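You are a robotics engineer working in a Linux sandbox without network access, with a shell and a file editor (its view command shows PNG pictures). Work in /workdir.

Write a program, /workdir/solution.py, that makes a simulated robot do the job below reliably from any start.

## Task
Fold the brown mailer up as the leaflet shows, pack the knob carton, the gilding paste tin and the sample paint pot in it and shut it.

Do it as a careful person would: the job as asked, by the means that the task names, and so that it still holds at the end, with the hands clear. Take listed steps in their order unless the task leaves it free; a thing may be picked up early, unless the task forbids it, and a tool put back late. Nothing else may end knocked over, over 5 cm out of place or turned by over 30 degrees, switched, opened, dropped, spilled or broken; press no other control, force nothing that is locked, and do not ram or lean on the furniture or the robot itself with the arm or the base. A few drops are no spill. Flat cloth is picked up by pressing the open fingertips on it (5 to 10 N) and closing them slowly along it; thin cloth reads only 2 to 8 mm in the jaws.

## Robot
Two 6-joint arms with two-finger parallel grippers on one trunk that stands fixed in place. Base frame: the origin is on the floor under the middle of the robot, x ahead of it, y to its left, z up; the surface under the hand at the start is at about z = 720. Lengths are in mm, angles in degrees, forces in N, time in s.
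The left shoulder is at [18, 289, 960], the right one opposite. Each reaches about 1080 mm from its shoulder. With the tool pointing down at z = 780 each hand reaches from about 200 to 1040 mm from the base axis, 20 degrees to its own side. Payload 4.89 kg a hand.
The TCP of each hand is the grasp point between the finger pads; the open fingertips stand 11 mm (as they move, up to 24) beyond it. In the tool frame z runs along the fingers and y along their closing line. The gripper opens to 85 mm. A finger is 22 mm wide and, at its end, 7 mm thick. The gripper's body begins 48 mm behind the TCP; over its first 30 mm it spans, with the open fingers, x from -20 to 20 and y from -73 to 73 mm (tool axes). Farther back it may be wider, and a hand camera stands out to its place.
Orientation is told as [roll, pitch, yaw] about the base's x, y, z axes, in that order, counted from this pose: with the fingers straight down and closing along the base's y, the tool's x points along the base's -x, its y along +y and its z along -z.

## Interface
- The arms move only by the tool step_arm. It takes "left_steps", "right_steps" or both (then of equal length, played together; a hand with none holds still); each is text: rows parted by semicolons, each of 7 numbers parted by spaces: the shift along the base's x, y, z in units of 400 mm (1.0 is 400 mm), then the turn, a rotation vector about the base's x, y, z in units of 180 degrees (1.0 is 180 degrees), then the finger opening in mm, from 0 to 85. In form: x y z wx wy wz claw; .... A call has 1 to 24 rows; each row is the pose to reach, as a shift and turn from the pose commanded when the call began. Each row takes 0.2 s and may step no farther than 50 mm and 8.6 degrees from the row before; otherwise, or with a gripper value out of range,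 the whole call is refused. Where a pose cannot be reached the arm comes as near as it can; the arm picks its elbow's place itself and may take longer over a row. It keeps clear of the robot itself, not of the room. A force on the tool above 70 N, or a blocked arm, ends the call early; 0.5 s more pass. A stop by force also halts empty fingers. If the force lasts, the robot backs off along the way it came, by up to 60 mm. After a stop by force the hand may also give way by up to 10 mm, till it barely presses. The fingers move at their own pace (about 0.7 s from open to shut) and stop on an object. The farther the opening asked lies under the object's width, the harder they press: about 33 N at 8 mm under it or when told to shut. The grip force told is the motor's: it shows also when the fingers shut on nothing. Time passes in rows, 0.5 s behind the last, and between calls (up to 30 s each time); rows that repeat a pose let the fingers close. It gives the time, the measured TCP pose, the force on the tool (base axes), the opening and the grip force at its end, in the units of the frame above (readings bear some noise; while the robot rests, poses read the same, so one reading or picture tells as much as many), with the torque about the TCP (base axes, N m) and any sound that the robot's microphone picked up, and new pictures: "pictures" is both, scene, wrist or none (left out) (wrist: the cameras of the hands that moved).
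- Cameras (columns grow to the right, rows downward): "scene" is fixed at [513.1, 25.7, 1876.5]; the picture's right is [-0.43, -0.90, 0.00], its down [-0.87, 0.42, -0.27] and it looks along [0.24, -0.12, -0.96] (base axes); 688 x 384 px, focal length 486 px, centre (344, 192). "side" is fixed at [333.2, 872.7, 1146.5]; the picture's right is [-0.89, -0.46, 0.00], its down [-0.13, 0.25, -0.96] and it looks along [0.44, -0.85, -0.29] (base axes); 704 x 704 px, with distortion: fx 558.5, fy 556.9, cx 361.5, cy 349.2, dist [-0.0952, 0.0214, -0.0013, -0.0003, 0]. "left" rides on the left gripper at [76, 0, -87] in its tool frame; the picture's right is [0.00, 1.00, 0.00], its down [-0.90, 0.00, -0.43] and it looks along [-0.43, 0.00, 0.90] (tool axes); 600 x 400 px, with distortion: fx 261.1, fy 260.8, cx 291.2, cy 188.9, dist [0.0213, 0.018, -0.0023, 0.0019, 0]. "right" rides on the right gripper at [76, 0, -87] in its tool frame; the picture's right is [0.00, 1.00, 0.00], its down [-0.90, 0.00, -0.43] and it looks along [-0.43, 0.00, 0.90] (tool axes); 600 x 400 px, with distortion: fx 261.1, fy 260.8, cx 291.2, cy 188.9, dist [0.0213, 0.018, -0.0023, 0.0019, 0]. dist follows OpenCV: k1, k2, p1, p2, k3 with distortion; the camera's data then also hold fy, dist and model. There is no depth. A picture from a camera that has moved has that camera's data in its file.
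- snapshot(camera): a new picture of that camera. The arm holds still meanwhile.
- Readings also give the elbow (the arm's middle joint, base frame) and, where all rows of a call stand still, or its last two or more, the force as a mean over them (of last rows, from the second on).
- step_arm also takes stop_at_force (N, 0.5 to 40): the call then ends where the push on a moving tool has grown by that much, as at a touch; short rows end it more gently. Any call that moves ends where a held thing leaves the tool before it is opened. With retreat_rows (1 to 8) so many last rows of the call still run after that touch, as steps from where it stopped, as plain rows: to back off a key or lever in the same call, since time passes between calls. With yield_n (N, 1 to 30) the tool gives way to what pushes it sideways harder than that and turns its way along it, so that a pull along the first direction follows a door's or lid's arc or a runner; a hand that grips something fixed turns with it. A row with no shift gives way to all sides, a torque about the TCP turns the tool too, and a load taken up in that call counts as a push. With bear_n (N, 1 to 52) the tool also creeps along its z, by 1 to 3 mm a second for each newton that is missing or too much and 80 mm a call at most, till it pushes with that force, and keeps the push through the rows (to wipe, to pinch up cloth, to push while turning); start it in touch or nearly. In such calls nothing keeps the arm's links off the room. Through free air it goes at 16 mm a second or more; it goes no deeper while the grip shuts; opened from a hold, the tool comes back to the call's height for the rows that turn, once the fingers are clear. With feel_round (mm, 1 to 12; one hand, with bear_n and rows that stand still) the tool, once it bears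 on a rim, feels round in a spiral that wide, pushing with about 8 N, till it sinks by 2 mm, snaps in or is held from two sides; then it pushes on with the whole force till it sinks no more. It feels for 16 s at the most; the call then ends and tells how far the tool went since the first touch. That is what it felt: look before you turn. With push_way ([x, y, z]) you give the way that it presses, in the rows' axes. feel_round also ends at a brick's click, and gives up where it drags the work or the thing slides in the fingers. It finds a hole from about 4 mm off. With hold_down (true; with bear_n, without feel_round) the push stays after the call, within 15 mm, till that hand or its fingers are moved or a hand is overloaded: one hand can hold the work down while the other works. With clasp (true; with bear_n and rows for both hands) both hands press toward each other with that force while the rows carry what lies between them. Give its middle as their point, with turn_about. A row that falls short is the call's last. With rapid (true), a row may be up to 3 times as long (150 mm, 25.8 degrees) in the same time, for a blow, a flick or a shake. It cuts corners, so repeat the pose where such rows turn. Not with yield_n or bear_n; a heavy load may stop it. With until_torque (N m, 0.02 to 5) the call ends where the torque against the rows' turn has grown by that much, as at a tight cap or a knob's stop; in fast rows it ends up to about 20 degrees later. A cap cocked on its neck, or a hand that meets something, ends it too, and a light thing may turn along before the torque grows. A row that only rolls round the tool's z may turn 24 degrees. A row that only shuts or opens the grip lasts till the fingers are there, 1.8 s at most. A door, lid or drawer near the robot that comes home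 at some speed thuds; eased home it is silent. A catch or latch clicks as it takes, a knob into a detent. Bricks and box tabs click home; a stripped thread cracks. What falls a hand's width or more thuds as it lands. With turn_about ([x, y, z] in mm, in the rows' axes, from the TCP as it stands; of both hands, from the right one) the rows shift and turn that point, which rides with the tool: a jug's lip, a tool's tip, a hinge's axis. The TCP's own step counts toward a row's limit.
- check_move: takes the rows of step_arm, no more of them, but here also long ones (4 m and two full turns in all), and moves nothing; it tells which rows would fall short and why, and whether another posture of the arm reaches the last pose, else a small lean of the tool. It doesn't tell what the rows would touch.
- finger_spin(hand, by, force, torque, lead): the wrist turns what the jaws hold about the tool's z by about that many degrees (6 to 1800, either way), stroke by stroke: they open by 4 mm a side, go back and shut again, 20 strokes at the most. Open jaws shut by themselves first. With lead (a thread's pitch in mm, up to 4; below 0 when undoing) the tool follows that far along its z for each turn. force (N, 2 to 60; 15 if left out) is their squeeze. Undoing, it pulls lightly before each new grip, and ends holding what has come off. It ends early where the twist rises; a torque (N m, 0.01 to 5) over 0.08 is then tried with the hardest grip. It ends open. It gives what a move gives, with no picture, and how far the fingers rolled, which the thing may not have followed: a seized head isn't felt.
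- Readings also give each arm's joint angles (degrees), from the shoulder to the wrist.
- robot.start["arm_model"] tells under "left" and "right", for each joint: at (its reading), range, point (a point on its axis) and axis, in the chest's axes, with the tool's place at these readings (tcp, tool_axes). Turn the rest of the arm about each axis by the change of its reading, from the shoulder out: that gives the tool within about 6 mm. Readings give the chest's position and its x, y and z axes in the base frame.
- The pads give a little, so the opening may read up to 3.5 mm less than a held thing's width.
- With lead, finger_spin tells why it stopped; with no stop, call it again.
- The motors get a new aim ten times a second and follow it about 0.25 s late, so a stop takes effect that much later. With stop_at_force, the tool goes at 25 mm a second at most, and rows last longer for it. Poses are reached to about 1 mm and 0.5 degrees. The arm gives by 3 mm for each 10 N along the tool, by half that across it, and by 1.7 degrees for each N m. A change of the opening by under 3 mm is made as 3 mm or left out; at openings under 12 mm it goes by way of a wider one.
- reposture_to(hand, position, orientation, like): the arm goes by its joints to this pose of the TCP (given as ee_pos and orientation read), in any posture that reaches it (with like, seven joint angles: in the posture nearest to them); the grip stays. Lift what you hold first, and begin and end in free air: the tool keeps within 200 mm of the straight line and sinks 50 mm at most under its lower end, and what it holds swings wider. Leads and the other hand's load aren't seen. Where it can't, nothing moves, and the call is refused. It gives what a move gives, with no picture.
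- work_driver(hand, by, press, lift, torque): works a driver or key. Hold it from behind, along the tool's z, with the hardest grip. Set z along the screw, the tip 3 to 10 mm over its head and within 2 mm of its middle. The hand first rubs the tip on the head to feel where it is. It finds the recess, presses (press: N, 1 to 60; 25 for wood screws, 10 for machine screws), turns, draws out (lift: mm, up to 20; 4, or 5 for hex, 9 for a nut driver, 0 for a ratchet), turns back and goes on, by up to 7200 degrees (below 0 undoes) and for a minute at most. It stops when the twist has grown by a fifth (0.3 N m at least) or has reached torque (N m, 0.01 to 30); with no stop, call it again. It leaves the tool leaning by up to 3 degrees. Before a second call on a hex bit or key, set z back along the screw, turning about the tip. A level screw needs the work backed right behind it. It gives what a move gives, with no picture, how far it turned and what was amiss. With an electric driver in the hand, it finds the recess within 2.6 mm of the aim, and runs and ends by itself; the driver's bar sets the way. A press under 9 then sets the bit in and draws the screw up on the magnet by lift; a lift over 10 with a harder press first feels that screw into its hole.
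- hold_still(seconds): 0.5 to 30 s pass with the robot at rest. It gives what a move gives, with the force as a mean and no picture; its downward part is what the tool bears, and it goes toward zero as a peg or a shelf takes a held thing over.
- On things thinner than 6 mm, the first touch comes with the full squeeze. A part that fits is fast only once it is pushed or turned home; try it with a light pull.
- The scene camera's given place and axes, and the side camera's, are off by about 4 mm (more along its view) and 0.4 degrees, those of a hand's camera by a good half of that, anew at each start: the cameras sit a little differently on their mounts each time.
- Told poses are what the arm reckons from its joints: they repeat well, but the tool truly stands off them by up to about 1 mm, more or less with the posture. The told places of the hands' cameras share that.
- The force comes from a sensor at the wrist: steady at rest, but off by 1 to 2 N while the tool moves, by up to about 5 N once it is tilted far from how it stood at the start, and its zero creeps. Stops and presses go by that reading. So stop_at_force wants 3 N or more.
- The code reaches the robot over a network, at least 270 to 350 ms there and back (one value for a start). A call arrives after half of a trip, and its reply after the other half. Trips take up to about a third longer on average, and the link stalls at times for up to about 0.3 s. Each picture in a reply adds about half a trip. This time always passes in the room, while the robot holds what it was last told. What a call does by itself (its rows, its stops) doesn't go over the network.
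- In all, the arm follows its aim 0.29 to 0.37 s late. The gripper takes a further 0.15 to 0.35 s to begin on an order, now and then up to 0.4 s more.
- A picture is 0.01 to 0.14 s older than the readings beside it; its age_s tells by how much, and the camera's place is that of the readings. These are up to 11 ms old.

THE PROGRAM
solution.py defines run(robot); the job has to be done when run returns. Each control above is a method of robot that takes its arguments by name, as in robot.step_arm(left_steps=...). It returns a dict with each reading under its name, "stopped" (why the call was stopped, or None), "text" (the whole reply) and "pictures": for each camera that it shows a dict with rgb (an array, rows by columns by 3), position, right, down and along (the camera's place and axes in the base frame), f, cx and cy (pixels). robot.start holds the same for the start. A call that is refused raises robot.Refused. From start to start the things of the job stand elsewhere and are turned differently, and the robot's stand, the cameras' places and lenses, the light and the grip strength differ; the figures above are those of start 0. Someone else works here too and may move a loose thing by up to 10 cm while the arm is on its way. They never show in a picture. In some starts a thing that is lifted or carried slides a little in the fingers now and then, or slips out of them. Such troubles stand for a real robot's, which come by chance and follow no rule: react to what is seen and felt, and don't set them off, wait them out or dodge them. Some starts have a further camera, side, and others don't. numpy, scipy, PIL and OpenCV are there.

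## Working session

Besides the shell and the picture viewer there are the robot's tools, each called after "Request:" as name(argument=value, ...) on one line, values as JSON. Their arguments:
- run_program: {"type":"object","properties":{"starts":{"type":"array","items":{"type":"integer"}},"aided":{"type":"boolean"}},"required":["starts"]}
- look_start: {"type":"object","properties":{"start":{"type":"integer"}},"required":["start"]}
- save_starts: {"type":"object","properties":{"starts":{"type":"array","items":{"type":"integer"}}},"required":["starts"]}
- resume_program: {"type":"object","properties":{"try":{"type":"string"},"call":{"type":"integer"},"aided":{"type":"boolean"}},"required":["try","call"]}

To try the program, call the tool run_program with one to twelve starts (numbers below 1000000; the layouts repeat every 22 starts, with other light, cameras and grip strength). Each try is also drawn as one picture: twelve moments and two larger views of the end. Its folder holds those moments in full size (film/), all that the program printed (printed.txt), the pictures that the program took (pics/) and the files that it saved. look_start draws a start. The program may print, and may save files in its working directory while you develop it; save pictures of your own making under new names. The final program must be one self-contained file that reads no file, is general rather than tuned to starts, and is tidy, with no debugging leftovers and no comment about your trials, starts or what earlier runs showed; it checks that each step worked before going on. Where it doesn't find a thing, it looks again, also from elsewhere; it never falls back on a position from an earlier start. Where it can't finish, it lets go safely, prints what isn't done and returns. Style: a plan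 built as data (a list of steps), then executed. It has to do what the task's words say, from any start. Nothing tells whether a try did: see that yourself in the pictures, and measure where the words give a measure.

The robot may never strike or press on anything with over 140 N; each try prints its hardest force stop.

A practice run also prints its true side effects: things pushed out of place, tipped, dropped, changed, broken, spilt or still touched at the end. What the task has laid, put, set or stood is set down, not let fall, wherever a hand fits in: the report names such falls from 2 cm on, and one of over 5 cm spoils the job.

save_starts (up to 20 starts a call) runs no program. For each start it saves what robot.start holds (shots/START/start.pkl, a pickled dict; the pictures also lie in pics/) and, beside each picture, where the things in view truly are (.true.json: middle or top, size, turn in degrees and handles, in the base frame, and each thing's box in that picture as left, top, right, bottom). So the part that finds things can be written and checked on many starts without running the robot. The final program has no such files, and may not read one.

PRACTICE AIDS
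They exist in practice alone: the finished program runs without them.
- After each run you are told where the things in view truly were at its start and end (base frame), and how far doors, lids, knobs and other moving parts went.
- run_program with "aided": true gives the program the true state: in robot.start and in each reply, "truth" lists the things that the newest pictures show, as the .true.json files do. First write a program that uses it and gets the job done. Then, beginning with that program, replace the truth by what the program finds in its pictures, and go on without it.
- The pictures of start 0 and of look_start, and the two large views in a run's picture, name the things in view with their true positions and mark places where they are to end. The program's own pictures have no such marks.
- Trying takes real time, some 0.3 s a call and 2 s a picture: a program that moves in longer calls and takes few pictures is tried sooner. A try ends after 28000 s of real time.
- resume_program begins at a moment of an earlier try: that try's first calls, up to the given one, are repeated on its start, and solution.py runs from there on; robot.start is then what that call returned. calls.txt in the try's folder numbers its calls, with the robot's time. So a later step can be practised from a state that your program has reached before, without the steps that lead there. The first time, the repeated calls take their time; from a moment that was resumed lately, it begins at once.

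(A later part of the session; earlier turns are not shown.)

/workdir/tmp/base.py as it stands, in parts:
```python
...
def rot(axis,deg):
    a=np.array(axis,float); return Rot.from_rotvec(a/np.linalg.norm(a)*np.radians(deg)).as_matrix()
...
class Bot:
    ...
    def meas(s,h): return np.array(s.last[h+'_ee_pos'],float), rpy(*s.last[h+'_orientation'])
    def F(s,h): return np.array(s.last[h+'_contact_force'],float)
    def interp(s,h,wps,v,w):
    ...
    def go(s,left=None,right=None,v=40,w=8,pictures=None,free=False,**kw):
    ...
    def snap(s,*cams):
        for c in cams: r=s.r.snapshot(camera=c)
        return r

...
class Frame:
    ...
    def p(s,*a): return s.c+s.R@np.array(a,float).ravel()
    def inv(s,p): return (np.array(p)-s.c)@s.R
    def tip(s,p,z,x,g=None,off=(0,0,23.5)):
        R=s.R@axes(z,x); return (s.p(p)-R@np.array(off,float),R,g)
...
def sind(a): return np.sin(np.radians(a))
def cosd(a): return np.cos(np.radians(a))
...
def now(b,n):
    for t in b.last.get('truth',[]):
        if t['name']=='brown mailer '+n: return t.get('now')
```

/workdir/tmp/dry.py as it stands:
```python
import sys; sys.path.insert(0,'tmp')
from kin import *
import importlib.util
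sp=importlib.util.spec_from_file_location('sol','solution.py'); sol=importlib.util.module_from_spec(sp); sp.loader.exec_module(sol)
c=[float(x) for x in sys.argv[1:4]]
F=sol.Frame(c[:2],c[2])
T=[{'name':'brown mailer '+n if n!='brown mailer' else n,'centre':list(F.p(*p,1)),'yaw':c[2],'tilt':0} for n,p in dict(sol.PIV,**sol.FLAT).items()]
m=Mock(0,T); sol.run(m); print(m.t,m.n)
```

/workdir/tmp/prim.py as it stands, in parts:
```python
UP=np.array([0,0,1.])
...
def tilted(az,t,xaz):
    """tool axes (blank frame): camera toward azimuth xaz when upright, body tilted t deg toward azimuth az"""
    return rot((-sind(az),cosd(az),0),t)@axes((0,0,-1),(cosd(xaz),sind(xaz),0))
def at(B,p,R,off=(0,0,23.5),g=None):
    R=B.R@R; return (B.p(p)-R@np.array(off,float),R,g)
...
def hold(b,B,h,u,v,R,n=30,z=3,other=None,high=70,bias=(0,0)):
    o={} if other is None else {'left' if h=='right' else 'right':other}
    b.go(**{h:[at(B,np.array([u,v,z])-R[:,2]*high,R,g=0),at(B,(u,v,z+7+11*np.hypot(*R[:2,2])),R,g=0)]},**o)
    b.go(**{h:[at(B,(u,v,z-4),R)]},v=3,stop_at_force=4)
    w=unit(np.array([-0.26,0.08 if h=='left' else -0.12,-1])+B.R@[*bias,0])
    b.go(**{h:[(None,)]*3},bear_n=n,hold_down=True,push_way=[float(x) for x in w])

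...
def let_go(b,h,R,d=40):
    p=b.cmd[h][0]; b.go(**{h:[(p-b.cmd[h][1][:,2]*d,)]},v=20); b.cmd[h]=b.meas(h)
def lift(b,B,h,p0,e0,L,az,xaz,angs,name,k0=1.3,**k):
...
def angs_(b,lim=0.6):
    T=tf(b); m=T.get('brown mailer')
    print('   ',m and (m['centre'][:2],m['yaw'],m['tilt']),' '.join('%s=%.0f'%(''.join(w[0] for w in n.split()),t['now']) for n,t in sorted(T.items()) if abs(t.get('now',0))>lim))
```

```bash
cd /workdir; sed -n '/^def run/,$p' runs/011_start0/solution.py; cat runs/011_start0/calls.txt | tr '\n' ';' | cut -c1-1600; echo; cut -c1-220 runs/011_start0/printed.txt | tail -40
```

```text
def run(robot):
    b=Bot(robot)
    T={t['name'].replace('brown mailer ',''):t for t in robot.start['truth']}
    B=frame_of(T)
    xr=(0,-1,0)
    def P(a,r,t,gap=0):
        return B.tip((25,-56.5-r*cosd(a)-(1.5+gap)*sind(a),1.5+r*sind(a)-(1.5+gap)*cosd(a)),(0,sind(t),-cosd(t)),xr,off=(-11,0,23.5))
    out=[P(a,48,45) for a in (100,85,70,55,45)]
    b.go(right=out,v=20); angs(b)
    b.cmd['right']=b.meas('right')
    b.hold(3); angs(b)
    for a,hold in ((130,0),(130,6),(145,0),(160,0)):
        b.go(right=[P(x,48,45) for x in np.arange(60,a,15)]+[P(a,48,45)],v=15)
        F=b.F('right')@B.R-np.array([0.2,-4.4,-0.6])@B.R; an=now(b,'front wall')
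        print('     a',a,'is',an,'rad %.1f tan %.1f'%(-F[1]*cosd(an)+F[2]*sind(an),-F[1]*sind(an)-F[2]*cosd(an))); angs(b)
        if hold: b.go(right=[(None,)]*24)
        b.go(right=[P(x,48,45) for x in np.arange(a-15,50,-15)],v=20); print('     back to',now(b,'front wall'))
1 3.7 s step_arm;2 5.6 s step_arm;3 7.0 s hold_still;4 9.0 s step_arm;5 10.4 s hold_still;6 15.1 s step_arm;7 15.5 s snapshot;8 17.9 s step_arm;9 18.4 s snapshot;10 20.1 s step_arm;11 22.9 s step_arm;12 23.6 s snapshot;13 24.2 s snapshot;14 24.9 s snapshot;15 29.3 s step_arm;16 31.0 s step_arm;17 32.7 s step_arm;18 33.1 s snapshot;19 35.4 s step_arm;20 37.5 s step_arm;21 38.9 s step_arm;22 40.1 s step_arm;23 41.4 s step_arm;24 42.8 s step_arm;25 44.0 s step_arm;26 45.8 s step_arm;27 47.9 s step_arm;28 49.2 s step_arm;29 50.4 s step_arm;30 51.9 s step_arm;31 53.1 s step_arm;32 54.4 s step_arm;33 55.6 s step_arm;34 56.9 s step_arm;35 58.3 s step_arm;36 59.8 s step_arm;37 61.3 s step_arm;38 62.8 s step_arm;39 65.6 s hold_still;40 67.9 s step_arm;41 70.3 s step_arm;42 72.2 s step_arm;43 74.7 s step_arm;44 76.6 s step_arm;45 79.1 s step_arm;46 80.9 s step_arm;47 83.4 s step_arm;48 85.3 s step_arm;49 87.9 s step_arm;50 90.7 s step_arm;51 96.5 s hold_still;52 98.6 s step_arm;53 102.5 s hold_still;54 104.8 s step_arm;55 106.9 s step_arm;56 109.2 s step_arm;57 115.1 s step_arm;58 117.1 s step_arm;59 119.6 s step_arm;60 121.9 s step_arm;61 124.7 s step_arm;62 127.2 s step_arm;

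frame [591.8 -17. ] -103.54
t98.6/108 r [473.3, -14.8, 763.5] [-0.1, -45.1, -13.4] err [ 0.  -0.6  0.3] F [1.2, -3.8, 0.5] w 0.0 24.7  
   ANG ([592.0, -17.0, 721.0], -104.0, 0) {'bw': 0.0, 'fw': 71.8, 'lbe': 0.0, 'lfe': -1.1, 'low': 0.0, 'l': -0.0, 'rbe': 0.0, 'rfe': -1.1, 'rlw': 0.0, 'row': 0.0, 'rwt': -0.0}
t102.5/117 l [627.4, -38.3, 746.6] [-13.6, -7.7, -102.3] err [0. 0. 0.] F [3.1, 0.9, 29.4] w 0.0 22.9  
t102.5/117 r [473.4, -14.8, 763.4] [-0.1, -45.1, -13.3] err [ 0.1  0.  -0.1] F [0.9, -3.8, 0.7] w 0.0 24.9  
   ANG ([592.0, -17.0, 721.0], -104.0, 0) {'bw': 0.0, 'fw': 71.8, 'lbe': 0.0, 'lfe': -1.1, 'low': 0.0, 'l': -0.0, 'rbe': 0.0, 'rfe': -1.1, 'rlw': 0.0, 'row': 0.0, 'rwt': -0.0}
t104.8/123 r [535.5, -28.4, 768.4] [-0.1, -45.1, -13.4] err [-0.7  0.9  0.3] F [-3.3, -4.0, 0.6] w 0.0 23.2  
     a 130 is 129.4 rad -1.3 tan 3.5
   ANG ([592.0, -17.0, 721.0], -104.0, 0) {'bw': 0.0, 'fw': 129.4, 'lbe': 0.0, 'lfe': -1.1, 'low': 0.0, 'l': -0.0, 'rbe': 0.0, 'rfe': -1.1, 'rlw': 0.0, 'row': 0.0, 'rwt': -0.0}
t106.9/128 r [479.1, -14.9, 768.4] [-0.1, -45.1, -13.3] err [-0.2  0.7 -0.4] F [0.3, -3.5, 0.5] w 0.0 24.9  
     back to 72.4
t109.2/134 r [535.3, -28.6, 767.8] [-0.1, -45.1, -13.3] err [-0.9  0.7 -0.3] F [-3.0, -3.9, 1.2] w 0.0 23.1  
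     a 130 is 129.7 rad -0.7 tan 3.6
   ANG ([592.0, -17.0, 721.0], -104.0, 0) {'bw': 0.0, 'fw': 129.7, 'lbe': 0.0, 'lfe': -1.1, 'low': 0.0, 'l': -0.0, 'rbe': 0.0, 'rfe': -1.1, 'rlw': 0.0, 'row': 0.0, 'rwt': -0.0}
t115.1/149 r [535.4, -28.6, 767.7] [-0.1, -45.1, -13.4] err [-0.8  0.7 -0.4] F [-3.3, -3.5, 1.3] w 0.0 22.7  
t117.1/155 r [479.1, -15.5, 767.9] [-0.1, -45.1, -13.3] err [-0.2  0.1 -0.9] F [0.0, -3.9, 0.5] w 0.0 25.1  
     back to 74.0
t119.6/162 r [540.6, -29.8, 763.4] [-0.1, -44.8, -13.3] err [-4.1  1.6  4.3] F [-12.8, -2.7, 11.2] w 0.0 23.2  
     a 145 is 139.6 rad -2.3 tan 17.4
   ANG ([592.0, -17.0, 721.0], -104.0, 0) {'bw': 0.0, 'fw': 139.6, 'lbe': 0.0, 'lfe': -8.3, 'low': 0.0, 'l': -0.0, 'rbe': 0.0, 'rfe': -8.3, 'rlw': 0.0, 'row': 0.0, 'rwt': -0.0}
t121.9/168 r [479.1, -15.1, 768.1] [-0.1, -45.1, -13.3] err [-0.2  0.5 -0.7] F [0.3, -4.3, -0.1] w 0.0 24.8  
     back to 77.6
t124.7/176 r [542.6, -30.3, 760.6] [0.0, -45.0, -13.3] err [-8.1  2.5 12.4] F [-24.9, -3.7, 31.4] w 0.0 23.3  
     a 160 is 146.5 rad -2.8 tan 40.2
   ANG ([592.0, -17.0, 721.0], -104.0, 0) {'bw': 0.0, 'fw': 146.5, 'lbe': 0.0, 'lfe': -23.7, 'low': 0.0, 'l': -0.0, 'rbe': 0.0, 'rfe': -23.7, 'rlw': 0.0, 'row': 0.0, 'rwt': 0.0}
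t127.2/183 r [487.3, -17.8, 756.1] [0.0, -45.1, -13.9] err [  8.   -2.2 -12.7] F [0.3, -3.9, -0.1] w 0.0 24.8  
     back to 83.2
```

```bash
cd /workdir; cat > tmp/p5.py <<'E'
def run(robot):
    b=Bot(robot)
    B=Frame((591.8,-17),-103.54)
    xr=(0,-1,0)
    def P(a,r,t,gap=0):
        return B.tip((25,-56.5-r*cosd(a)-(1.5+gap)*sind(a),1.5+r*sind(a)-(1.5+gap)*cosd(a)),(0,sind(t),-cosd(t)),xr,off=(-11,0,23.5))
    a=130
    for hold in (15,30,60):
        b.go(right=[P(x,48,45) for x in np.arange(70,a,15)]+[P(a,48,45)],v=15)
        for k in range(max(1,hold//30)): b.hold(min(hold,30))
        print(b.F('right'))
        b.go(right=[P(x,48,45) for x in np.arange(a-15,50,-15)],v=20); print(hold,'back to',now(b,'front wall'))
    b.hold(30); angs_(b)
    b.hold(30); angs_(b)
E
cat tmp/base.py tmp/prim.py tmp/p5.py > solution.py
```

```text
(no output)
```

Request:
resume_program(try="011_start0", call=58, aided=true)

```text
start 0: the program ran to its end; ended at 300 s after 12 calls; force stops 0; side effects: order box is still touched; picture: runs/020_start0/film.png
truly, at the start (base frame, mm): brown mailer middle [739.0, -103.0, 721.0], turned -107.0 degrees; knob carton middle [803.0, -414.0, 743.0], turned 97.0 degrees; brown mailer inside top [743.0, -104.0, 723.0], turned -107.0 degrees; gilding paste tin middle [719.0, -425.0, 739.0], turned 97.0 degrees; sample paint pot middle [635.0, -436.0, 745.0], turned 97.0 degrees; brown mailer left front ear middle [693.0, 32.0, 721.0], turned to -0.0 degrees (shut 90.0, open 0.0); brown mailer left wall top middle [785.0, 45.0, 721.0], turned to 0.0 degrees (shut 90.0, open 0.0); brown mailer left inner wall middle [795.0, 75.0, 721.0], turned to 0.0 degrees (shut 90.0, open 0.0); brown mailer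 left outer wall middle [776.0, 14.0, 721.0], turned to -0.0 degrees (shut 90.0, open 0.0); brown mailer front wall middle [658.0, -78.0, 721.0], turned to 0.0 degrees (shut 90.0, open 0.0); brown mailer right inner wall middle [683.0, -281.0, 721.0], turned to 0.0 degrees (shut 90.0, open 0.0); brown mailer left back ear middle [854.0, -19.0, 721.0], turned to 0.0 degrees (shut 90.0, open 0.0); order board middle [719.0, -425.0, 724.0], turned 97.0 degrees; brown mailer right wall top middle [692.0, -251.0, 721.0], turned to 0.0 degrees (shut 90.0, open 0.0); brown mailer right front ear middle [624.0, -187.0, 721.0], turned to -0.0 degrees (shut 90.0, open 0.0); brown mailer right outer wall middle [702.0, -220.0, 721.0], turned to -0.0 degrees (shut 90.0, open 0.0)
truly, at the end (base frame, mm): brown mailer middle [591.0, -17.0, 721.0], turned -104.0 degrees; knob carton middle [803.0, -414.0, 743.0], turned 97.0 degrees; brown mailer inside top [595.0, -18.0, 723.0], turned -104.0 degrees; gilding paste tin middle [719.0, -425.0, 739.0], turned 97.0 degrees; sample paint pot middle [635.0, -436.0, 745.0], turned 97.0 degrees; brown mailer back wall middle [674.0, -38.0, 722.0], turned to 0.0 degrees (shut 90.0, open 0.0); brown mailer front wall middle [529.0, -2.0, 749.0], turned to 74.0 degrees (shut 90.0, open 0.0); brown mailer right front ear middle [501.0, -114.0, 748.0], turned to -1.0 degrees (shut 90.0, open 0.0); brown mailer right back ear middle [646.0, -149.0, 722.0], turned to 0.0 degrees (shut 90.0, open 0.0); brown mailer right outer wall middle [562.0, -136.0, 722.0], turned to 0.0 degrees (shut 90.0, open 0.0); brown mailer lid middle [756.0, -57.0, 722.0], turned to -0.0 degrees (shut 90.0, open 0.0); brown mailer left back ear middle [700.0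, 74.0, 722.0], turned to 0.0 degrees (shut 90.0, open 0.0); brown mailer left outer wall middle [620.0, 102.0, 721.0], turned to 0.0 degrees (shut 90.0, open 0.0); brown mailer left front ear middle [556.0, 110.0, 748.0], turned to -1.0 degrees (shut 90.0, open 0.0); brown mailer right wall top middle [555.0, -168.0, 722.0], turned to -0.0 degrees (shut 90.0, open 0.0); brown mailer right lid wing middle [732.0, -158.0, 722.0], turned to 0.0 degrees (shut 90.0, open 0.0)
truly, parts that move: brown mailer left front ear turns from 90 (shut) to 0 (open) degrees: -0 at the start, -1.1 to -0 on the way, -1 at the end; brown mailer left wall top turns from 90 (shut) to 0 (open) degrees: 0 at the start, 0 to 0 on the way, 0 at the end; brown mailer left inner wall turns from 90 (shut) to 0 (open) degrees: 0 at the start, 0 to 0 on the way, 0 at the end; brown mailer left outer wall turns from 90 (shut) to 0 (open) degrees: -0 at the start, -0 to -0 on the way, 0 at the end; brown mailer front wall turns from 90 (shut) to 0 (open) degrees: 0 at the start, 0 to 129.8 on the way, 74 at the end; brown mailer right inner wall turns from 90 (shut) to 0 (open) degrees: 0 at the start, 0 to 0 on the way, 0 at the end; brown mailer left back ear turns from 90 (shut) to 0 (open) degrees: 0 at the start, 0 to 0 on the way, 0 at the end; brown mailer right wall top turns from 90 (shut) to 0 (open) degrees: 0 at the start, 0 to 0 on the way, -0 at the end
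[-1.3 -2.9  1.5]
15 back to 74.0
[-1.8 -2.3  2.3]
30 back to 74.0
[-2.6 -2.3  1.4]
60 back to 74.0
    ([591.0, -17.0], -104.0, 0) fw=74 lfe=-1 rfe=-1
    ([591.0, -17.0], -104.0, 0) fw=74 lfe=-1 rfe=-1
```

```bash
cd /workdir; cat >> tmp/prim.py <<'E'
def edge_pose(B,p0,az,L,a,t,xaz,dr=0,dn=0):
    """leading edge of the fingertips at radius L+dr, dn above the mid-plane of a panel at angle a; tool leaning out by t"""
    e=np.array([cosd(az),sind(az),0]); Q=rot(np.cross(e,UP),a)
    return at(B,np.array([*p0,1.5])+Q@((L+dr)*e+dn*UP),tilted(az,t,xaz),off=(-11 if cosd(xaz-az)>0 else 11,0,23.5))
def pry(b,B,h,p0,az,L,xaz,angs,P=10,back=()):
    """friction lift of a flat edge"""
    e=np.array([cosd(az),sind(az),0]); t=1.5
    pose=lambda G,a,dr,dn: edge_pose(G,p0,az,L,a,t,xaz,dr,dn)[:2]+(0,)
    b.go(**{h:[pose(B,0,8,70),pose(B,0,8,6)]},free=True)
    F0=b.F(h)
    b.go(**{h:[pose(B,0,8,-5)]},v=3,stop_at_force=3)
    dz=b.cmd[h][0][2]-pose(B,0,8,0)[0][2]+0.2
    b.go(**{h:[pose(B,0,-8,dz)]},v=2,stop_at_force=3.5)
    dr=(b.cmd[h][0]-pose(B,0,0,dz)[0])@(B.R@e)
    G=Frame(B.c[:2],B.yaw); G.c=B.p(dr*e+(dz+1.0)*UP)
    pre=P/2.2
    b.go(**{h:[pose(G,0,-pre,-1),(None,)]},v=4)
    f=(b.F(h)-F0)@B.R
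    print('table %.1f edge %.1f'%(dz,dr),'pre',pre,np.round(f,1))
    pre+=np.clip((P-f@e)/2.2,-2,4)
    for A in angs:
        b.go(**{h:[pose(G,a,-pre,-1) for a in A]},v=6,w=6)
        f=(b.F(h)-F0)@B.R; a=A[-1]
        print('  a',a,'rad %.1f tan %.1f'%(f@e*cosd(a)+f[2]*sind(a),f@e*sind(a)-f[2]*cosd(a)),end=''); angs_(b)
    b.go(**{h:[pose(G,a,-pre,-1) for a in back]+[pose(G,(back or A)[-1],15,0)]},v=10,free=True); angs_(b)
    return G
def swing(B,p0,az,L,xaz,angs,lean=((30,70),(0,45)),d=10):
    out=[]
    for a in angs:
        t=np.interp(a,*lean); r=min(a+t,90)
        out.append(edge_pose(B,p0,az,L,a,t,xaz,-d*sind(r),-1.5-d*cosd(r)))
    return out
E
cat > tmp/p5.py <<'E'
def run(robot):
    b=Bot(robot)
    B=Frame((539.1,0.4),-90.35)
    hold(b,B,'left',-10,85,tilted(150,25,-90),n=35,bias=(0,-0.1))
    pry(b,B,'right',(25,56.5),-90,170.5,-90,[[0,0],[2,4,6],[9,12,15],[20,25,30],[35,40,45]],P=10,back=[35,25])
    b.snap('side'); angs_(b)
    let_go(b,'left',None,50); angs_(b)
    b.go(right=[(b.cmd['right'][0]+[-20,-200,60],)])
    hold(b,B,'left',-72,-42,tilted(-135,45,-90),n=30,high=90)
    b.snap('side','scene'); angs_(b)
E
cat tmp/base.py tmp/prim.py tmp/p5.py > solution.py; python3 tmp/dry.py 539 0 -90 | grep '!!!' | grep -v low
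```

```text
(no output)
```

Request:
resume_program(try="019_start0", call=25, aided=true)

```text
start 0: the program ran to its end; ended at 91 s after 21 calls; force stops 0; side effects: order box is still touched; picture: runs/021_start0/film.png
truly, at the start (base frame, mm): brown mailer middle [739.0, -103.0, 721.0], turned -107.0 degrees; knob carton middle [803.0, -414.0, 743.0], turned 97.0 degrees; brown mailer inside top [743.0, -104.0, 723.0], turned -107.0 degrees; gilding paste tin middle [719.0, -425.0, 739.0], turned 97.0 degrees; sample paint pot middle [635.0, -436.0, 745.0], turned 97.0 degrees; brown mailer left front ear middle [693.0, 32.0, 721.0], turned to -0.0 degrees (shut 90.0, open 0.0); brown mailer left wall top middle [785.0, 45.0, 721.0], turned to 0.0 degrees (shut 90.0, open 0.0); brown mailer left inner wall middle [795.0, 75.0, 721.0], turned to 0.0 degrees (shut 90.0, open 0.0); brown mailer left outer wall middle [776.0, 14.0, 721.0], turned to -0.0 degrees (shut 90.0, open 0.0); brown mailer front wall middle [658.0, -78.0, 721.0], turned to 0.0 degrees (shut 90.0, open 0.0); brown mailer right inner wall middle [683.0, -281.0, 721.0], turned to 0.0 degrees (shut 90.0, open 0.0); brown mailer left back ear middle [854.0, -19.0, 721.0], turned to 0.0 degrees (shut 90.0, open 0.0); order board middle [719.0, -425.0, 724.0], turned 97.0 degrees; brown mailer right wall top middle [692.0, -251.0, 721.0], turned to 0.0 degrees (shut 90.0, open 0.0); brown mailer right front ear middle [624.0, -187.0, 721.0], turned to -0.0 degrees (shut 90.0, open 0.0); brown mailer right outer wall middle [702.0, -220.0, 721.0], turned to -0.0 degrees (shut 90.0, open 0.0)
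truly, at the end (base frame, mm): brown mailer middle [538.0, 5.0, 722.0], turned -90.0 degrees; knob carton middle [803.0, -414.0, 743.0], turned 97.0 degrees; brown mailer inside top [542.0, 5.0, 723.0], turned -90.0 degrees; gilding paste tin middle [719.0, -425.0, 739.0], turned 97.0 degrees; sample paint pot middle [635.0, -436.0, 745.0], turned 97.0 degrees; brown mailer left front ear middle [454.0, 120.0, 722.0], turned to 0.0 degrees (shut 90.0, open 0.0); brown mailer left outer wall middle [538.0, 127.0, 722.0], turned to 0.2 degrees (shut 90.0, open 0.0); brown mailer front wall middle [452.0, 5.0, 722.0], turned to 0.6 degrees (shut 90.0, open 0.0); brown mailer left wall top middle [538.0, 160.0, 722.0], turned to -0.0 degrees (shut 90.0, open 0.0); brown mailer left inner wall middle [538.0, 191.0, 722.0], turned to 0.0 degrees (shut 90.0, open 0.0); brown mailer left back ear middle [622.0, 119.0, 722.0], turned to 0.1 degrees (shut 90.0, open 0.0); brown mailer back wall middle [623.0, 5.0, 722.0], turned to -0.0 degrees (shut 90.0, open 0.0); brown mailer right front ear middle [453.0, -110.0, 722.0], turned to 0.0 degrees (shut 90.0, open 0.0); brown mailer right outer wall middle [537.0, -118.0, 722.0], turned to 0.2 degrees (shut 90.0, open 0.0); brown mailer right inner wall middle [537.0, -182.0, 722.0], turned to 0.0 degrees (shut 90.0, open 0.0); brown mailer left lid wing middle [708.0, 108.0, 722.0], turned to 0.1 degrees (shut 90.0, open 0.0)
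truly, parts that move: brown mailer left front ear turns from 90 (shut) to 0 (open) degrees: -0 at the start, -0 to -0 on the way, 0 at the end; brown mailer left wall top turns from 90 (shut) to 0 (open) degrees: 0 at the start, 0 to 0 on the way, -0 at the end; brown mailer left inner wall turns from 90 (shut) to 0 (open) degrees: 0 at the start, 0 to 0 on the way, 0 at the end; brown mailer left outer wall turns from 90 (shut) to 0 (open) degrees: -0 at the start, -0 to 0.8 on the way, 0.2 at the end; brown mailer front wall turns from 90 (shut) to 0 (open) degrees: 0 at the start, 0 to 1.3 on the way, 0.6 at the end; brown mailer right inner wall turns from 90 (shut) to 0 (open) degrees: 0 at the start, 0 to 0 on the way, 0 at the end; brown mailer left back ear turns from 90 (shut) to 0 (open) degrees: 0 at the start, 0 to 0.1 on the way, 0.1 at the end; brown mailer right wall top turns from 90 (shut) to 0 (open) degrees: 0 at the start, 0 to 0 on the way, -0 at the end
table -0.6 edge 7.9 pre 4.545454545454545 [-1.5 -0.6  0.6]
  a 0 rad 4.1 tan 0.2    ([539.0, 0.0], -90.0, 0) 
  a 6 rad 3.5 tan 1.0    ([539.0, 0.0], -90.0, 5) bw=5 fw=1 low=1 row=1
  a 15 rad -0.1 tan 0.8    ([539.0, 0.0], -90.0, 0) 
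  a 30 rad -0.9 tan 0.8    ([539.0, 0.0], -90.0, 0) 
  a 45 rad -0.8 tan 0.7    ([539.0, 0.0], -90.0, 0) 
    ([539.0, 0.0], -90.0, 0) 
    ([539.0, 0.0], -90.0, 0) 
    ([538.0, 5.0], -90.0, 0) 
    ([538.0, 5.0], -90.0, 0)
```

```bash
cd /workdir; cut -c1-260 runs/021_start0/log.txt
```

```text
t53.0/47 l [629.3, 18.7, 755.5] [-22.1, 12.3, -2.6] err [ 0.1  0.2 -0.4] F [0.7, -1.3, -0.8] w 0.0 23.5  
t55.2/51 l [629.2, 18.8, 747.5] [-22.1, 12.3, -2.6] err [0.  0.3 7.2] F [0.2, -1.5, 2.1] w 0.0 24.1 stopped in row 6 (left hand): the force on the tool changed  
t56.9/55 l [628.7, 19.1, 746.1] [-22.9, 11.1, -2.7] err [-0.5  0.3 -1.4] F [3.9, -2.8, 29.0] w 0.0 23.6  
t59.6/61 r [405.1, -23.1, 750.7] [0.1, -1.3, -0.3] err [-0.2  0.7 -0. ] F [-1.1, -0.3, 0.3] w 0.0 26.8  
t61.5/65 r [405.0, -23.7, 743.9] [0.1, -1.3, -0.3] err [-0.3  0.1  4.2] F [-0.1, 1.1, -0.1] w 0.0 26.6 stopped in row 4 (right hand): the force on the tool changed 
t63.0/69 r [405.4, -23.7, 744.0] [0.1, -1.3, -0.3] err [-15.9   0.2  -0.1] F [-0.5, -0.3, 0.1] w 0.0 26.6 stopped in row 3 (right hand): the force on the tool changed 
t64.6/72 r [410.0, -23.1, 743.8] [0.0, -1.8, -0.3] err [ 0.1  0.7 -0.3] F [-1.7, 1.2, 0.9] w 0.0 26.9  
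t66.1/77 r [412.8, -23.7, 743.8] [-0.1, -1.5, -0.3] err [-1.1  0.1 -0.3] F [-5.2, 0.1, 0.1] w 0.0 23.0  
t67.8/83 r [413.3, -23.9, 759.5] [-0.1, -1.5, -0.3] err [-1.4 -0.1 -1.5] F [-4.7, 1.2, -0.3] w 0.0 22.9  
t70.0/90 r [419.5, -24.1, 785.3] [-0.1, -1.8, -0.3] err [ 0.3 -0.2 -0.8] F [-1.2, -0.1, -0.5] w 0.0 26.2  
t72.9/97 r [435.6, -23.7, 824.9] [-0.1, -1.8, -0.3] err [ 0.5  0.3 -0.3] F [-0.7, 0.3, -0.9] w 0.0 26.7  
t75.8/103 r [460.9, -23.8, 858.8] [-0.1, -1.8, -0.3] err [ 0.2  0.3 -0.1] F [-1.0, -0.2, -0.8] w 0.0 26.2  
t78.6/109 r [408.0, -23.6, 823.2] [-0.1, -1.8, -0.3] err [ 0.2  0.2 -0.3] F [-0.1, 0.0, 0.0] w 0.0 26.8  
t80.9/115 l [632.2, 39.4, 774.6] [-22.1, 12.3, -2.6] err [ -6.3   1.3 -16.7] F [0.4, -1.4, -0.8] w 0.0 24.0  
t83.2/118 r [388.6, -223.3, 883.0] [0.1, -1.8, -0.3] err [ 0.8  0.5 -0.5] F [-0.3, 0.7, -0.5] w 0.0 26.7  
t86.0/122 l [485.9, 83.7, 754.7] [-35.0, -29.8, 9.4] err [ 0.  -0.8  0.3] F [-2.3, -0.3, -1.1] w 0.0 23.8  
t88.1/125 l [486.0, 84.1, 747.0] [-35.1, -29.9, 9.4] err [ 0.1 -0.4 11.4] F [-1.3, -0.9, 0.3] w 0.0 23.5 stopped in row 6 (left hand): the force on the tool changed  
t89.7/128 l [485.5, 84.4, 745.2] [-36.2, -31.0, 10.0] err [-0.5  0.3 -1.8] F [4.6, -1.8, 25.4] w 0.0 23.5  
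```

```bash
cd /workdir; python3 - <<'E'
s=open('tmp/prim.py').read()
a=s.index("    dz=b.cmd[h][0][2]-pose(B,0,8,0)"); b=s.index("    for A in angs:\n        b.go(**{h:[pose(G,a,-pre")
s=s[:a]+'''    dz=b.cmd[h][0][2]-pose(B,0,8,0)[0][2]+0.1
    G=Frame(B.c[:2],B.yaw); G.c=B.p((dz+1.0)*UP)
    pre=3
    for k in range(4):
        b.go(**{h:[pose(G,0,-pre,-1),(None,),(None,)]},v=4)
        f=(b.F(h)-F0)@B.R
        print('table %.1f'%dz,'pre %.1f'%pre,np.round(f,1))
        pre+=np.clip((P-f@e)/2.6,-2,4)
        if abs(P-f@e)<4: break
    G.c=G.c-B.R@e*(pre-P/2.6); pre=P/2.6
'''+s[b:]
s=s.replace('''    p=b.cmd[h][0]; b.go(**{h:[(p-b.cmd[h][1][:,2]*d,)]},v=20); b.cmd[h]=b.meas(h)''','''    p=b.cmd[h][0]-b.push[h]*20; b.go(**{h:[(p,),(p-b.cmd[h][1][:,2]*d,)]},v=20); b.cmd[h]=b.meas(h)''')
s=s.replace('''    b.go(**{h:[(None,)]*3},bear_n=n''','''    b.push=dict(getattr(b,'push',{}),**{h:w})
    b.go(**{h:[(None,)]*3},bear_n=n''')
open('tmp/prim.py','w').write(s)
E
cat tmp/base.py tmp/prim.py tmp/p5.py > solution.py; python3 tmp/dry.py 539 0 -90 | grep '!!!' | grep -v low
```

```text
(no output)
```

Request:
resume_program(try="019_start0", call=25, aided=true)

```text
start 0: the program ran to its end; ended at 90 s after 20 calls; force stops 0; side effects: order box is still touched; picture: runs/022_start0/film.png
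truly, at the start (base frame, mm): brown mailer middle [739.0, -103.0, 721.0], turned -107.0 degrees; knob carton middle [803.0, -414.0, 743.0], turned 97.0 degrees; brown mailer inside top [743.0, -104.0, 723.0], turned -107.0 degrees; gilding paste tin middle [719.0, -425.0, 739.0], turned 97.0 degrees; sample paint pot middle [635.0, -436.0, 745.0], turned 97.0 degrees; brown mailer left front ear middle [693.0, 32.0, 721.0], turned to -0.0 degrees (shut 90.0, open 0.0); brown mailer left wall top middle [785.0, 45.0, 721.0], turned to 0.0 degrees (shut 90.0, open 0.0); brown mailer left inner wall middle [795.0, 75.0, 721.0], turned to 0.0 degrees (shut 90.0, open 0.0); brown mailer left outer wall middle [776.0, 14.0, 721.0], turned to -0.0 degrees (shut 90.0, open 0.0); brown mailer front wall middle [658.0, -78.0, 721.0], turned to 0.0 degrees (shut 90.0, open 0.0); brown mailer right inner wall middle [683.0, -281.0, 721.0], turned to 0.0 degrees (shut 90.0, open 0.0); brown mailer left back ear middle [854.0, -19.0, 721.0], turned to 0.0 degrees (shut 90.0, open 0.0); order board middle [719.0, -425.0, 724.0], turned 97.0 degrees; brown mailer right wall top middle [692.0, -251.0, 721.0], turned to 0.0 degrees (shut 90.0, open 0.0); brown mailer right front ear middle [624.0, -187.0, 721.0], turned to -0.0 degrees (shut 90.0, open 0.0); brown mailer right outer wall middle [702.0, -220.0, 721.0], turned to -0.0 degrees (shut 90.0, open 0.0)
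truly, at the end (base frame, mm): brown mailer middle [539.0, 1.0, 722.0], turned -90.0 degrees; knob carton middle [803.0, -414.0, 743.0], turned 97.0 degrees; brown mailer inside top [543.0, 1.0, 723.0], turned -90.0 degrees; gilding paste tin middle [719.0, -425.0, 739.0], turned 97.0 degrees; sample paint pot middle [635.0, -436.0, 745.0], turned 97.0 degrees; brown mailer left front ear middle [455.0, 116.0, 722.0], turned to 0.0 degrees (shut 90.0, open 0.0); brown mailer left outer wall middle [539.0, 123.0, 722.0], turned to 0.1 degrees (shut 90.0, open 0.0); brown mailer left wall top middle [539.0, 155.0, 722.0], turned to 0.0 degrees (shut 90.0, open 0.0); brown mailer front wall middle [453.0, 1.0, 722.0], turned to 0.1 degrees (shut 90.0, open 0.0); brown mailer left inner wall middle [539.0, 187.0, 722.0], turned to 0.0 degrees (shut 90.0, open 0.0); brown mailer left back ear middle [623.0, 115.0, 722.0], turned to 0.1 degrees (shut 90.0, open 0.0); brown mailer back wall middle [624.0, 0.0, 722.0], turned to 1.6 degrees (shut 90.0, open 0.0); brown mailer right front ear middle [454.0, -114.0, 722.0], turned to 0.0 degrees (shut 90.0, open 0.0); brown mailer right outer wall middle [538.0, -122.0, 722.0], turned to 0.1 degrees (shut 90.0, open 0.0); brown mailer right inner wall middle [538.0, -186.0, 722.0], turned to 0.0 degrees (shut 90.0, open 0.0); brown mailer left lid wing middle [709.0, 103.0, 725.0], turned to 0.2 degrees (shut 90.0, open 0.0)
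truly, parts that move: brown mailer left front ear turns from 90 (shut) to 0 (open) degrees: -0 at the start, -0 to -0 on the way, 0 at the end; brown mailer left wall top turns from 90 (shut) to 0 (open) degrees: 0 at the start, 0 to 0 on the way, 0 at the end; brown mailer left inner wall turns from 90 (shut) to 0 (open) degrees: 0 at the start, 0 to 0 on the way, 0 at the end; brown mailer left outer wall turns from 90 (shut) to 0 (open) degrees: -0 at the start, -0 to 2.1 on the way, 0.1 at the end; brown mailer front wall turns from 90 (shut) to 0 (open) degrees: 0 at the start, 0 to 6.3 on the way, 0.1 at the end; brown mailer right inner wall turns from 90 (shut) to 0 (open) degrees: 0 at the start, 0 to 0 on the way, 0 at the end; brown mailer left back ear turns from 90 (shut) to 0 (open) degrees: 0 at the start, 0 to 0.1 on the way, 0.1 at the end; brown mailer right wall top turns from 90 (shut) to 0 (open) degrees: 0 at the start, 0 to 0 on the way, -0 at the end
table -0.7 pre 3.0 [-1.  -8.2  0.9]
  a 0 rad 11.2 tan -2.2    ([539.0, 0.0], -90.0, 0) 
  a 6 rad 11.0 tan 1.7    ([539.0, 0.0], -90.0, 5) bw=5 fw=2 low=1 row=1
  a 15 rad 10.0 tan 2.5    ([540.0, 0.0], -90.0, 12) bw=12 fw=6 low=2
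  a 30 rad -1.2 tan 0.7    ([539.0, 0.0], -90.0, 1) bw=1
  a 45 rad -0.6 tan 1.0    ([539.0, 0.0], -90.0, 1) bw=1
    ([539.0, 0.0], -90.0, 1) bw=1
    ([539.0, 0.0], -90.0, 1) bw=1
    ([539.0, 1.0], -90.0, 0) bw=2
    ([539.0, 1.0], -90.0, 0) bw=2
```

```bash
cd /workdir; python3 - <<'E'
s=open('tmp/prim.py').read()
s=s.replace('''f@e*sind(a)-f[2]*cosd(a)),end=''); angs_(b)''','''f@e*sind(a)-f[2]*cosd(a)),end=''); b.probe(h)''')
open('tmp/prim.py','w').write(s)
E
cat > tmp/p5.py <<'E'
def run(robot):
    b=Bot(robot)
    B=Frame((539.1,0.4),-90.35)
    def probe(h):
        p,R=b.meas(h); q=B.inv(p+R@[-11,0,23.5]); a1=now(b,'back wall'); a2=now(b,'front wall')
        if a1 is None or a2 is None: print('none'); return
        H=np.array([56.5-113*cosd(a1),1.5+113*sind(a1)]); d=q[1:]-H; a=a1+a2
        print(' t%.1f bw %.1f fw %.1f  r %.1f n %.1f'%(b.last['time'],a1,a2,-d[0]*cosd(a)+d[1]*sind(a)-57.5,d[0]*sind(a)+d[1]*cosd(a)))
    b.probe=probe
    hold(b,B,'left',-10,85,tilted(150,25,-90),n=35,bias=(0,-0.1))
    pry(b,B,'right',(25,56.5),-90,170.5,-90,[[0,0],[2],[4],[6],[8],[8]*15,[10],[12],[14],[16],[18],[20],[22],[25],[30]],P=10,back=[25])
E
cat tmp/base.py tmp/prim.py tmp/p5.py > solution.py
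```

```text
(no output)
```

Request:
resume_program(try="019_start0", call=25, aided=true)

```text
start 0: the program ran to its end; ended at 88 s after 22 calls; force stops 0; side effects: order box back is still touched; picture: runs/023_start0/film.png
truly, at the start (base frame, mm): brown mailer middle [739.0, -103.0, 721.0], turned -107.0 degrees; knob carton middle [803.0, -414.0, 743.0], turned 97.0 degrees; brown mailer inside top [743.0, -104.0, 723.0], turned -107.0 degrees; gilding paste tin middle [719.0, -425.0, 739.0], turned 97.0 degrees; sample paint pot middle [635.0, -436.0, 745.0], turned 97.0 degrees; brown mailer left front ear middle [693.0, 32.0, 721.0], turned to -0.0 degrees (shut 90.0, open 0.0); brown mailer left wall top middle [785.0, 45.0, 721.0], turned to 0.0 degrees (shut 90.0, open 0.0); brown mailer left inner wall middle [795.0, 75.0, 721.0], turned to 0.0 degrees (shut 90.0, open 0.0); brown mailer left outer wall middle [776.0, 14.0, 721.0], turned to -0.0 degrees (shut 90.0, open 0.0); brown mailer front wall middle [658.0, -78.0, 721.0], turned to 0.0 degrees (shut 90.0, open 0.0); brown mailer right inner wall middle [683.0, -281.0, 721.0], turned to 0.0 degrees (shut 90.0, open 0.0); brown mailer left back ear middle [854.0, -19.0, 721.0], turned to 0.0 degrees (shut 90.0, open 0.0); order board middle [719.0, -425.0, 724.0], turned 97.0 degrees; brown mailer right wall top middle [692.0, -251.0, 721.0], turned to 0.0 degrees (shut 90.0, open 0.0); brown mailer right front ear middle [624.0, -187.0, 721.0], turned to -0.0 degrees (shut 90.0, open 0.0); brown mailer right outer wall middle [702.0, -220.0, 721.0], turned to -0.0 degrees (shut 90.0, open 0.0)
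truly, at the end (base frame, mm): brown mailer middle [539.0, 0.0, 725.0], turned -90.0 degrees; knob carton middle [803.0, -414.0, 743.0], turned 97.0 degrees; brown mailer inside top [543.0, 0.0, 727.0], turned -90.0 degrees; gilding paste tin middle [719.0, -425.0, 739.0], turned 97.0 degrees; sample paint pot middle [635.0, -436.0, 745.0], turned 97.0 degrees; brown mailer back wall middle [625.0, 0.0, 721.0], turned to 4.0 degrees (shut 90.0, open 0.0); brown mailer lid middle [709.0, 0.0, 722.0], turned to 0.1 degrees (shut 90.0, open 0.0); brown mailer left back ear middle [624.0, 115.0, 722.0], turned to 0.1 degrees (shut 90.0, open 0.0); brown mailer front wall middle [454.0, 0.0, 732.0], turned to 0.4 degrees (shut 90.0, open 0.0); brown mailer left lid wing middle [710.0, 103.0, 722.0], turned to 0.2 degrees (shut 90.0, open 0.0); brown mailer right front ear middle [455.0, -114.0, 732.0], turned to 0.0 degrees (shut 90.0, open 0.0); brown mailer right back ear middle [623.0, -115.0, 722.0], turned to 0.1 degrees (shut 90.0, open 0.0); brown mailer left outer wall middle [540.0, 123.0, 726.0], turned to 0.9 degrees (shut 90.0, open 0.0); brown mailer right lid wing middle [709.0, -104.0, 722.0], turned to 0.1 degrees (shut 90.0, open 0.0); brown mailer tuck flap middle [789.0, -1.0, 722.0], turned to 0.0 degrees (shut 90.0, open 0.0); brown mailer left wall top middle [540.0, 155.0, 726.0], turned to -0.0 degrees (shut 90.0, open 0.0)
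truly, parts that move: brown mailer left front ear turns from 90 (shut) to 0 (open) degrees: -0 at the start, -0 to -0 on the way, 0 at the end; brown mailer left wall top turns from 90 (shut) to 0 (open) degrees: 0 at the start, 0 to 0 on the way, -0 at the end; brown mailer left inner wall turns from 90 (shut) to 0 (open) degrees: 0 at the start, 0 to 0 on the way, 0 at the end; brown mailer left outer wall turns from 90 (shut) to 0 (open) degrees: -0 at the start, -0 to 3.3 on the way, 0.9 at the end; brown mailer front wall turns from 90 (shut) to 0 (open) degrees: 0 at the start, 0 to 9.4 on the way, 0.4 at the end; brown mailer right inner wall turns from 90 (shut) to 0 (open) degrees: 0 at the start, 0 to 0 on the way, 0 at the end; brown mailer left back ear turns from 90 (shut) to 0 (open) degrees: 0 at the start, 0 to 0.1 on the way, 0.1 at the end; brown mailer right wall top turns from 90 (shut) to 0 (open) degrees: 0 at the start, 0 to 0 on the way, -0 at the end
table -0.7 pre 3.0 [-1.  -8.2  0.9]
  a 0 rad 11.2 tan -2.2 t65.1 bw -0.0 fw -0.0  r 0.4 n -0.8
  a 2 rad 10.9 tan 1.3 t66.3 bw 1.4 fw 0.1  r 0.4 n -0.9
  a 4 rad 10.1 tan 0.7 t67.7 bw 3.1 fw 1.0  r 0.5 n -0.7
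  a 6 rad 10.7 tan 1.6 t68.9 bw 4.8 fw 1.9  r 0.3 n -1.0
  a 8 rad 11.1 tan 1.7 t70.1 bw 6.6 fw 2.9  r -0.1 n -0.8
  a 8 rad 11.3 tan 2.1 t74.1 bw 6.6 fw 2.9  r -0.0 n -0.7
  a 10 rad 10.8 tan 2.0 t75.4 bw 8.1 fw 4.0  r 0.3 n -0.6
  a 12 rad 10.6 tan 2.2 t76.7 bw 9.8 fw 4.8  r 0.0 n -0.7
  a 14 rad 10.6 tan 2.9 t77.9 bw 11.4 fw 5.9  r 0.2 n -0.7
  a 16 rad 10.5 tan 2.3 t79.2 bw 13.0 fw 7.1  r 0.1 n -0.9
  a 18 rad 11.7 tan 3.4 t80.4 bw 14.5 fw 8.4  r -0.1 n -0.7
  a 20 rad 11.2 tan 2.8 t81.7 bw 16.5 fw 8.8  r 0.2 n -0.7
  a 22 rad 11.9 tan 1.6 t82.9 bw 18.4 fw 8.8  r -0.1 n -0.4
  a 25 rad 11.0 tan 2.0 t84.4 bw 21.1 fw 8.8  r 0.1 n -0.5
  a 30 rad 10.3 tan 2.2 t86.1 bw 26.2 fw 9.4  r -0.1 n -0.2
    ([539.0, 0.0], -90.0, 4) bw=4 low=1
```

```bash
cd /workdir; python3 - <<'E'
s=open('tmp/prim.py').read()
s=s.replace('''end=''); b.probe(h)''','''end=''); angs_(b)''')
s+='''
def tilt_base(b,B,h,top=60):
    R=tilted(0,0,0 if h=='left' else 180)
    P=lambda a,dz=0,g=None: at(B,(40,56.5-113*cosd(a),1.5+113*sind(a)+38+dz),R,(0,0,0),g)
    b.go(**{h:[P(0,60,85),P(0,0,85)]},free=True)
    b.go(**{h:[P(0,0,0)]}); print('pinch',b.last[h+'_gripper_width'],end=''); angs_(b)
    b.go(**{h:[P(a) for a in range(10,top+1,10)]},v=12); print(b.F(h),end=''); angs_(b)
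    b.go(**{h:[P(a) for a in range(top-10,-1,-10)]},v=15); angs_(b)
def back_path(B,s,angs,u=108,r=128):
    out=[]; R=tilted(0 if s>0 else 180,45,-90)
    for a in angs:
        d=1.5+11*sind(a)+max(37*cosd(a),-5*cosd(a))
        out.append(at(B,(s*u,56.5+r*cosd(a)+d*sind(a),max(12,1.5+r*sind(a)-d*cosd(a))),R,g=0))
    return out
'''
open('tmp/prim.py','w').write(s)
E
cat > tmp/p5.py <<'E'
def run(robot):
    b=Bot(robot)
    B=Frame((539.1,0.4),-90.35)
    hold(b,B,'left',-30,25,tilted(160,25,-90),n=45,bias=(0,-0.2))
    pry(b,B,'right',(25,-56.5),-90,57.5,-90,[[0,0],[5,10,15,20],[25,30,35,40,45]],P=18)
    b.go(right=[edge_pose(B,(25,-56.5),-90,57.5,0,0,-90,12,4)]+swing(B,(25,-56.5),-90,57.5,-90,[15,25,40,55,70,85,100,110]),v=12); angs_(b)
    b.go(right=swing(B,(25,-56.5),-90,57.5,-90,[90,70,50])+[at(B,(40,-110,110),tilted(0,0,-90))],v=25,free=True); angs_(b)
    let_go(b,'left',None,50)
    hold(b,B,'left',-10,88,tilted(140,25,-90),n=25)
    tilt_base(b,B,'right')
    b.go(right=[(None,None,60)]); b.go(right=[(b.cmd['right'][0]+[0,0,70],)],free=True); angs_(b)
    let_go(b,'left',None,50); angs_(b)
    b.snap('side','scene'); angs_(b)
E
cat tmp/base.py tmp/prim.py tmp/p5.py > solution.py;  python3 tmp/dry.py 539 0 -90 | grep '!!!' | grep -v low
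```

```text
(no output)
```

Request:
resume_program(try="019_start0", call=25, aided=true)

```text
start 0: the program ran to its end; ended at 109 s after 26 calls; force stops 0; side effects: none; picture: runs/024_start0/film.png
truly, at the start (base frame, mm): brown mailer middle [739.0, -103.0, 721.0], turned -107.0 degrees; knob carton middle [803.0, -414.0, 743.0], turned 97.0 degrees; brown mailer inside top [743.0, -104.0, 723.0], turned -107.0 degrees; gilding paste tin middle [719.0, -425.0, 739.0], turned 97.0 degrees; sample paint pot middle [635.0, -436.0, 745.0], turned 97.0 degrees; brown mailer left front ear middle [693.0, 32.0, 721.0], turned to -0.0 degrees (shut 90.0, open 0.0); brown mailer left wall top middle [785.0, 45.0, 721.0], turned to 0.0 degrees (shut 90.0, open 0.0); brown mailer left inner wall middle [795.0, 75.0, 721.0], turned to 0.0 degrees (shut 90.0, open 0.0); brown mailer left outer wall middle [776.0, 14.0, 721.0], turned to -0.0 degrees (shut 90.0, open 0.0); brown mailer front wall middle [658.0, -78.0, 721.0], turned to 0.0 degrees (shut 90.0, open 0.0); brown mailer right inner wall middle [683.0, -281.0, 721.0], turned to 0.0 degrees (shut 90.0, open 0.0); brown mailer left back ear middle [854.0, -19.0, 721.0], turned to 0.0 degrees (shut 90.0, open 0.0); order board middle [719.0, -425.0, 724.0], turned 97.0 degrees; brown mailer right wall top middle [692.0, -251.0, 721.0], turned to 0.0 degrees (shut 90.0, open 0.0); brown mailer right front ear middle [624.0, -187.0, 721.0], turned to -0.0 degrees (shut 90.0, open 0.0); brown mailer right outer wall middle [702.0, -220.0, 721.0], turned to -0.0 degrees (shut 90.0, open 0.0)
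truly, at the end (base frame, mm): brown mailer middle [538.0, 2.0, 730.0], turned -90.0 degrees; knob carton middle [803.0, -414.0, 743.0], turned 97.0 degrees; brown mailer inside top [543.0, 2.0, 731.0], turned -90.0 degrees; gilding paste tin middle [719.0, -425.0, 739.0], turned 97.0 degrees; sample paint pot middle [635.0, -436.0, 745.0], turned 97.0 degrees; brown mailer front wall middle [469.0, 2.0, 764.0], turned to 54.5 degrees (shut 90.0, open 0.0); brown mailer back wall middle [623.0, 2.0, 722.0], turned to 8.6 degrees (shut 90.0, open 0.0); brown mailer right front ear middle [470.0, -113.0, 763.0], turned to 0.0 degrees (shut 90.0, open 0.0); brown mailer lid middle [707.0, 2.0, 722.0], turned to 0.5 degrees (shut 90.0, open 0.0); brown mailer left back ear middle [622.0, 117.0, 722.0], turned to 0.1 degrees (shut 90.0, open 0.0); brown mailer left lid wing middle [708.0, 105.0, 722.0], turned to 0.2 degrees (shut 90.0, open 0.0); brown mailer right outer wall middle [538.0, -121.0, 731.0], turned to 1.1 degrees (shut 90.0, open 0.0); brown mailer left outer wall middle [538.0, 124.0, 731.0], turned to 1.1 degrees (shut 90.0, open 0.0); brown mailer right wall top middle [539.0, -153.0, 731.0], turned to -0.0 degrees (shut 90.0, open 0.0); brown mailer tuck flap middle [787.0, 2.0, 723.0], turned to 0.0 degrees (shut 90.0, open 0.0); brown mailer right lid wing middle [708.0, -101.0, 722.0], turned to 0.1 degrees (shut 90.0, open 0.0)
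truly, parts that move: brown mailer left front ear turns from 90 (shut) to 0 (open) degrees: -0 at the start, -0 to -0 on the way, 0 at the end; brown mailer left wall top turns from 90 (shut) to 0 (open) degrees: 0 at the start, 0 to 0 on the way, -0 at the end; brown mailer left inner wall turns from 90 (shut) to 0 (open) degrees: 0 at the start, 0 to 0 on the way, 0 at the end; brown mailer left outer wall turns from 90 (shut) to 0 (open) degrees: -0 at the start, -0 to 1.1 on the way, 1.1 at the end; brown mailer front wall turns from 90 (shut) to 0 (open) degrees: 0 at the start, 0 to 108.9 on the way, 54.5 at the end; brown mailer right inner wall turns from 90 (shut) to 0 (open) degrees: 0 at the start, 0 to 0 on the way, 0 at the end; brown mailer left back ear turns from 90 (shut) to 0 (open) degrees: 0 at the start, 0 to 0.1 on the way, 0.1 at the end; brown mailer right wall top turns from 90 (shut) to 0 (open) degrees: 0 at the start, 0 to 0 on the way, -0 at the end
table -0.8 pre 3.0 [ -1.4 -11.2   1.3]
table -0.8 pre 5.6 [ -0.7 -17.7   3.4]
  a 0 rad 17.5 tan -3.5    ([539.0, 0.0], -90.0, 0) 
  a 20 rad 18.2 tan 7.1    ([539.0, 0.0], -90.0, 0) fw=16
  a 45 rad 19.8 tan 6.5    ([539.0, 0.0], -90.0, 0) fw=42
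    ([539.0, 0.0], -90.0, 0) fw=16
    ([539.0, 0.0], -90.0, 0) fw=109
    ([539.0, 0.0], -90.0, 0) fw=54
pinch 2.7    ([538.0, 2.0], -90.0, 1) bw=1 fw=90
[-3.4  2.  -1.7]    ([566.0, 2.0], -90.0, 60) bw=60 fw=30
    ([538.0, 2.0], -90.0, 1) bw=1 fw=90 low=1 row=1
    ([538.0, 2.0], -90.0, 7) bw=7 fw=54 low=1 row=1
    ([538.0, 2.0], -90.0, 9) bw=9 fw=54 low=1 row=1
    ([538.0, 2.0], -90.0, 9) bw=9 fw=54 low=1 row=1
```

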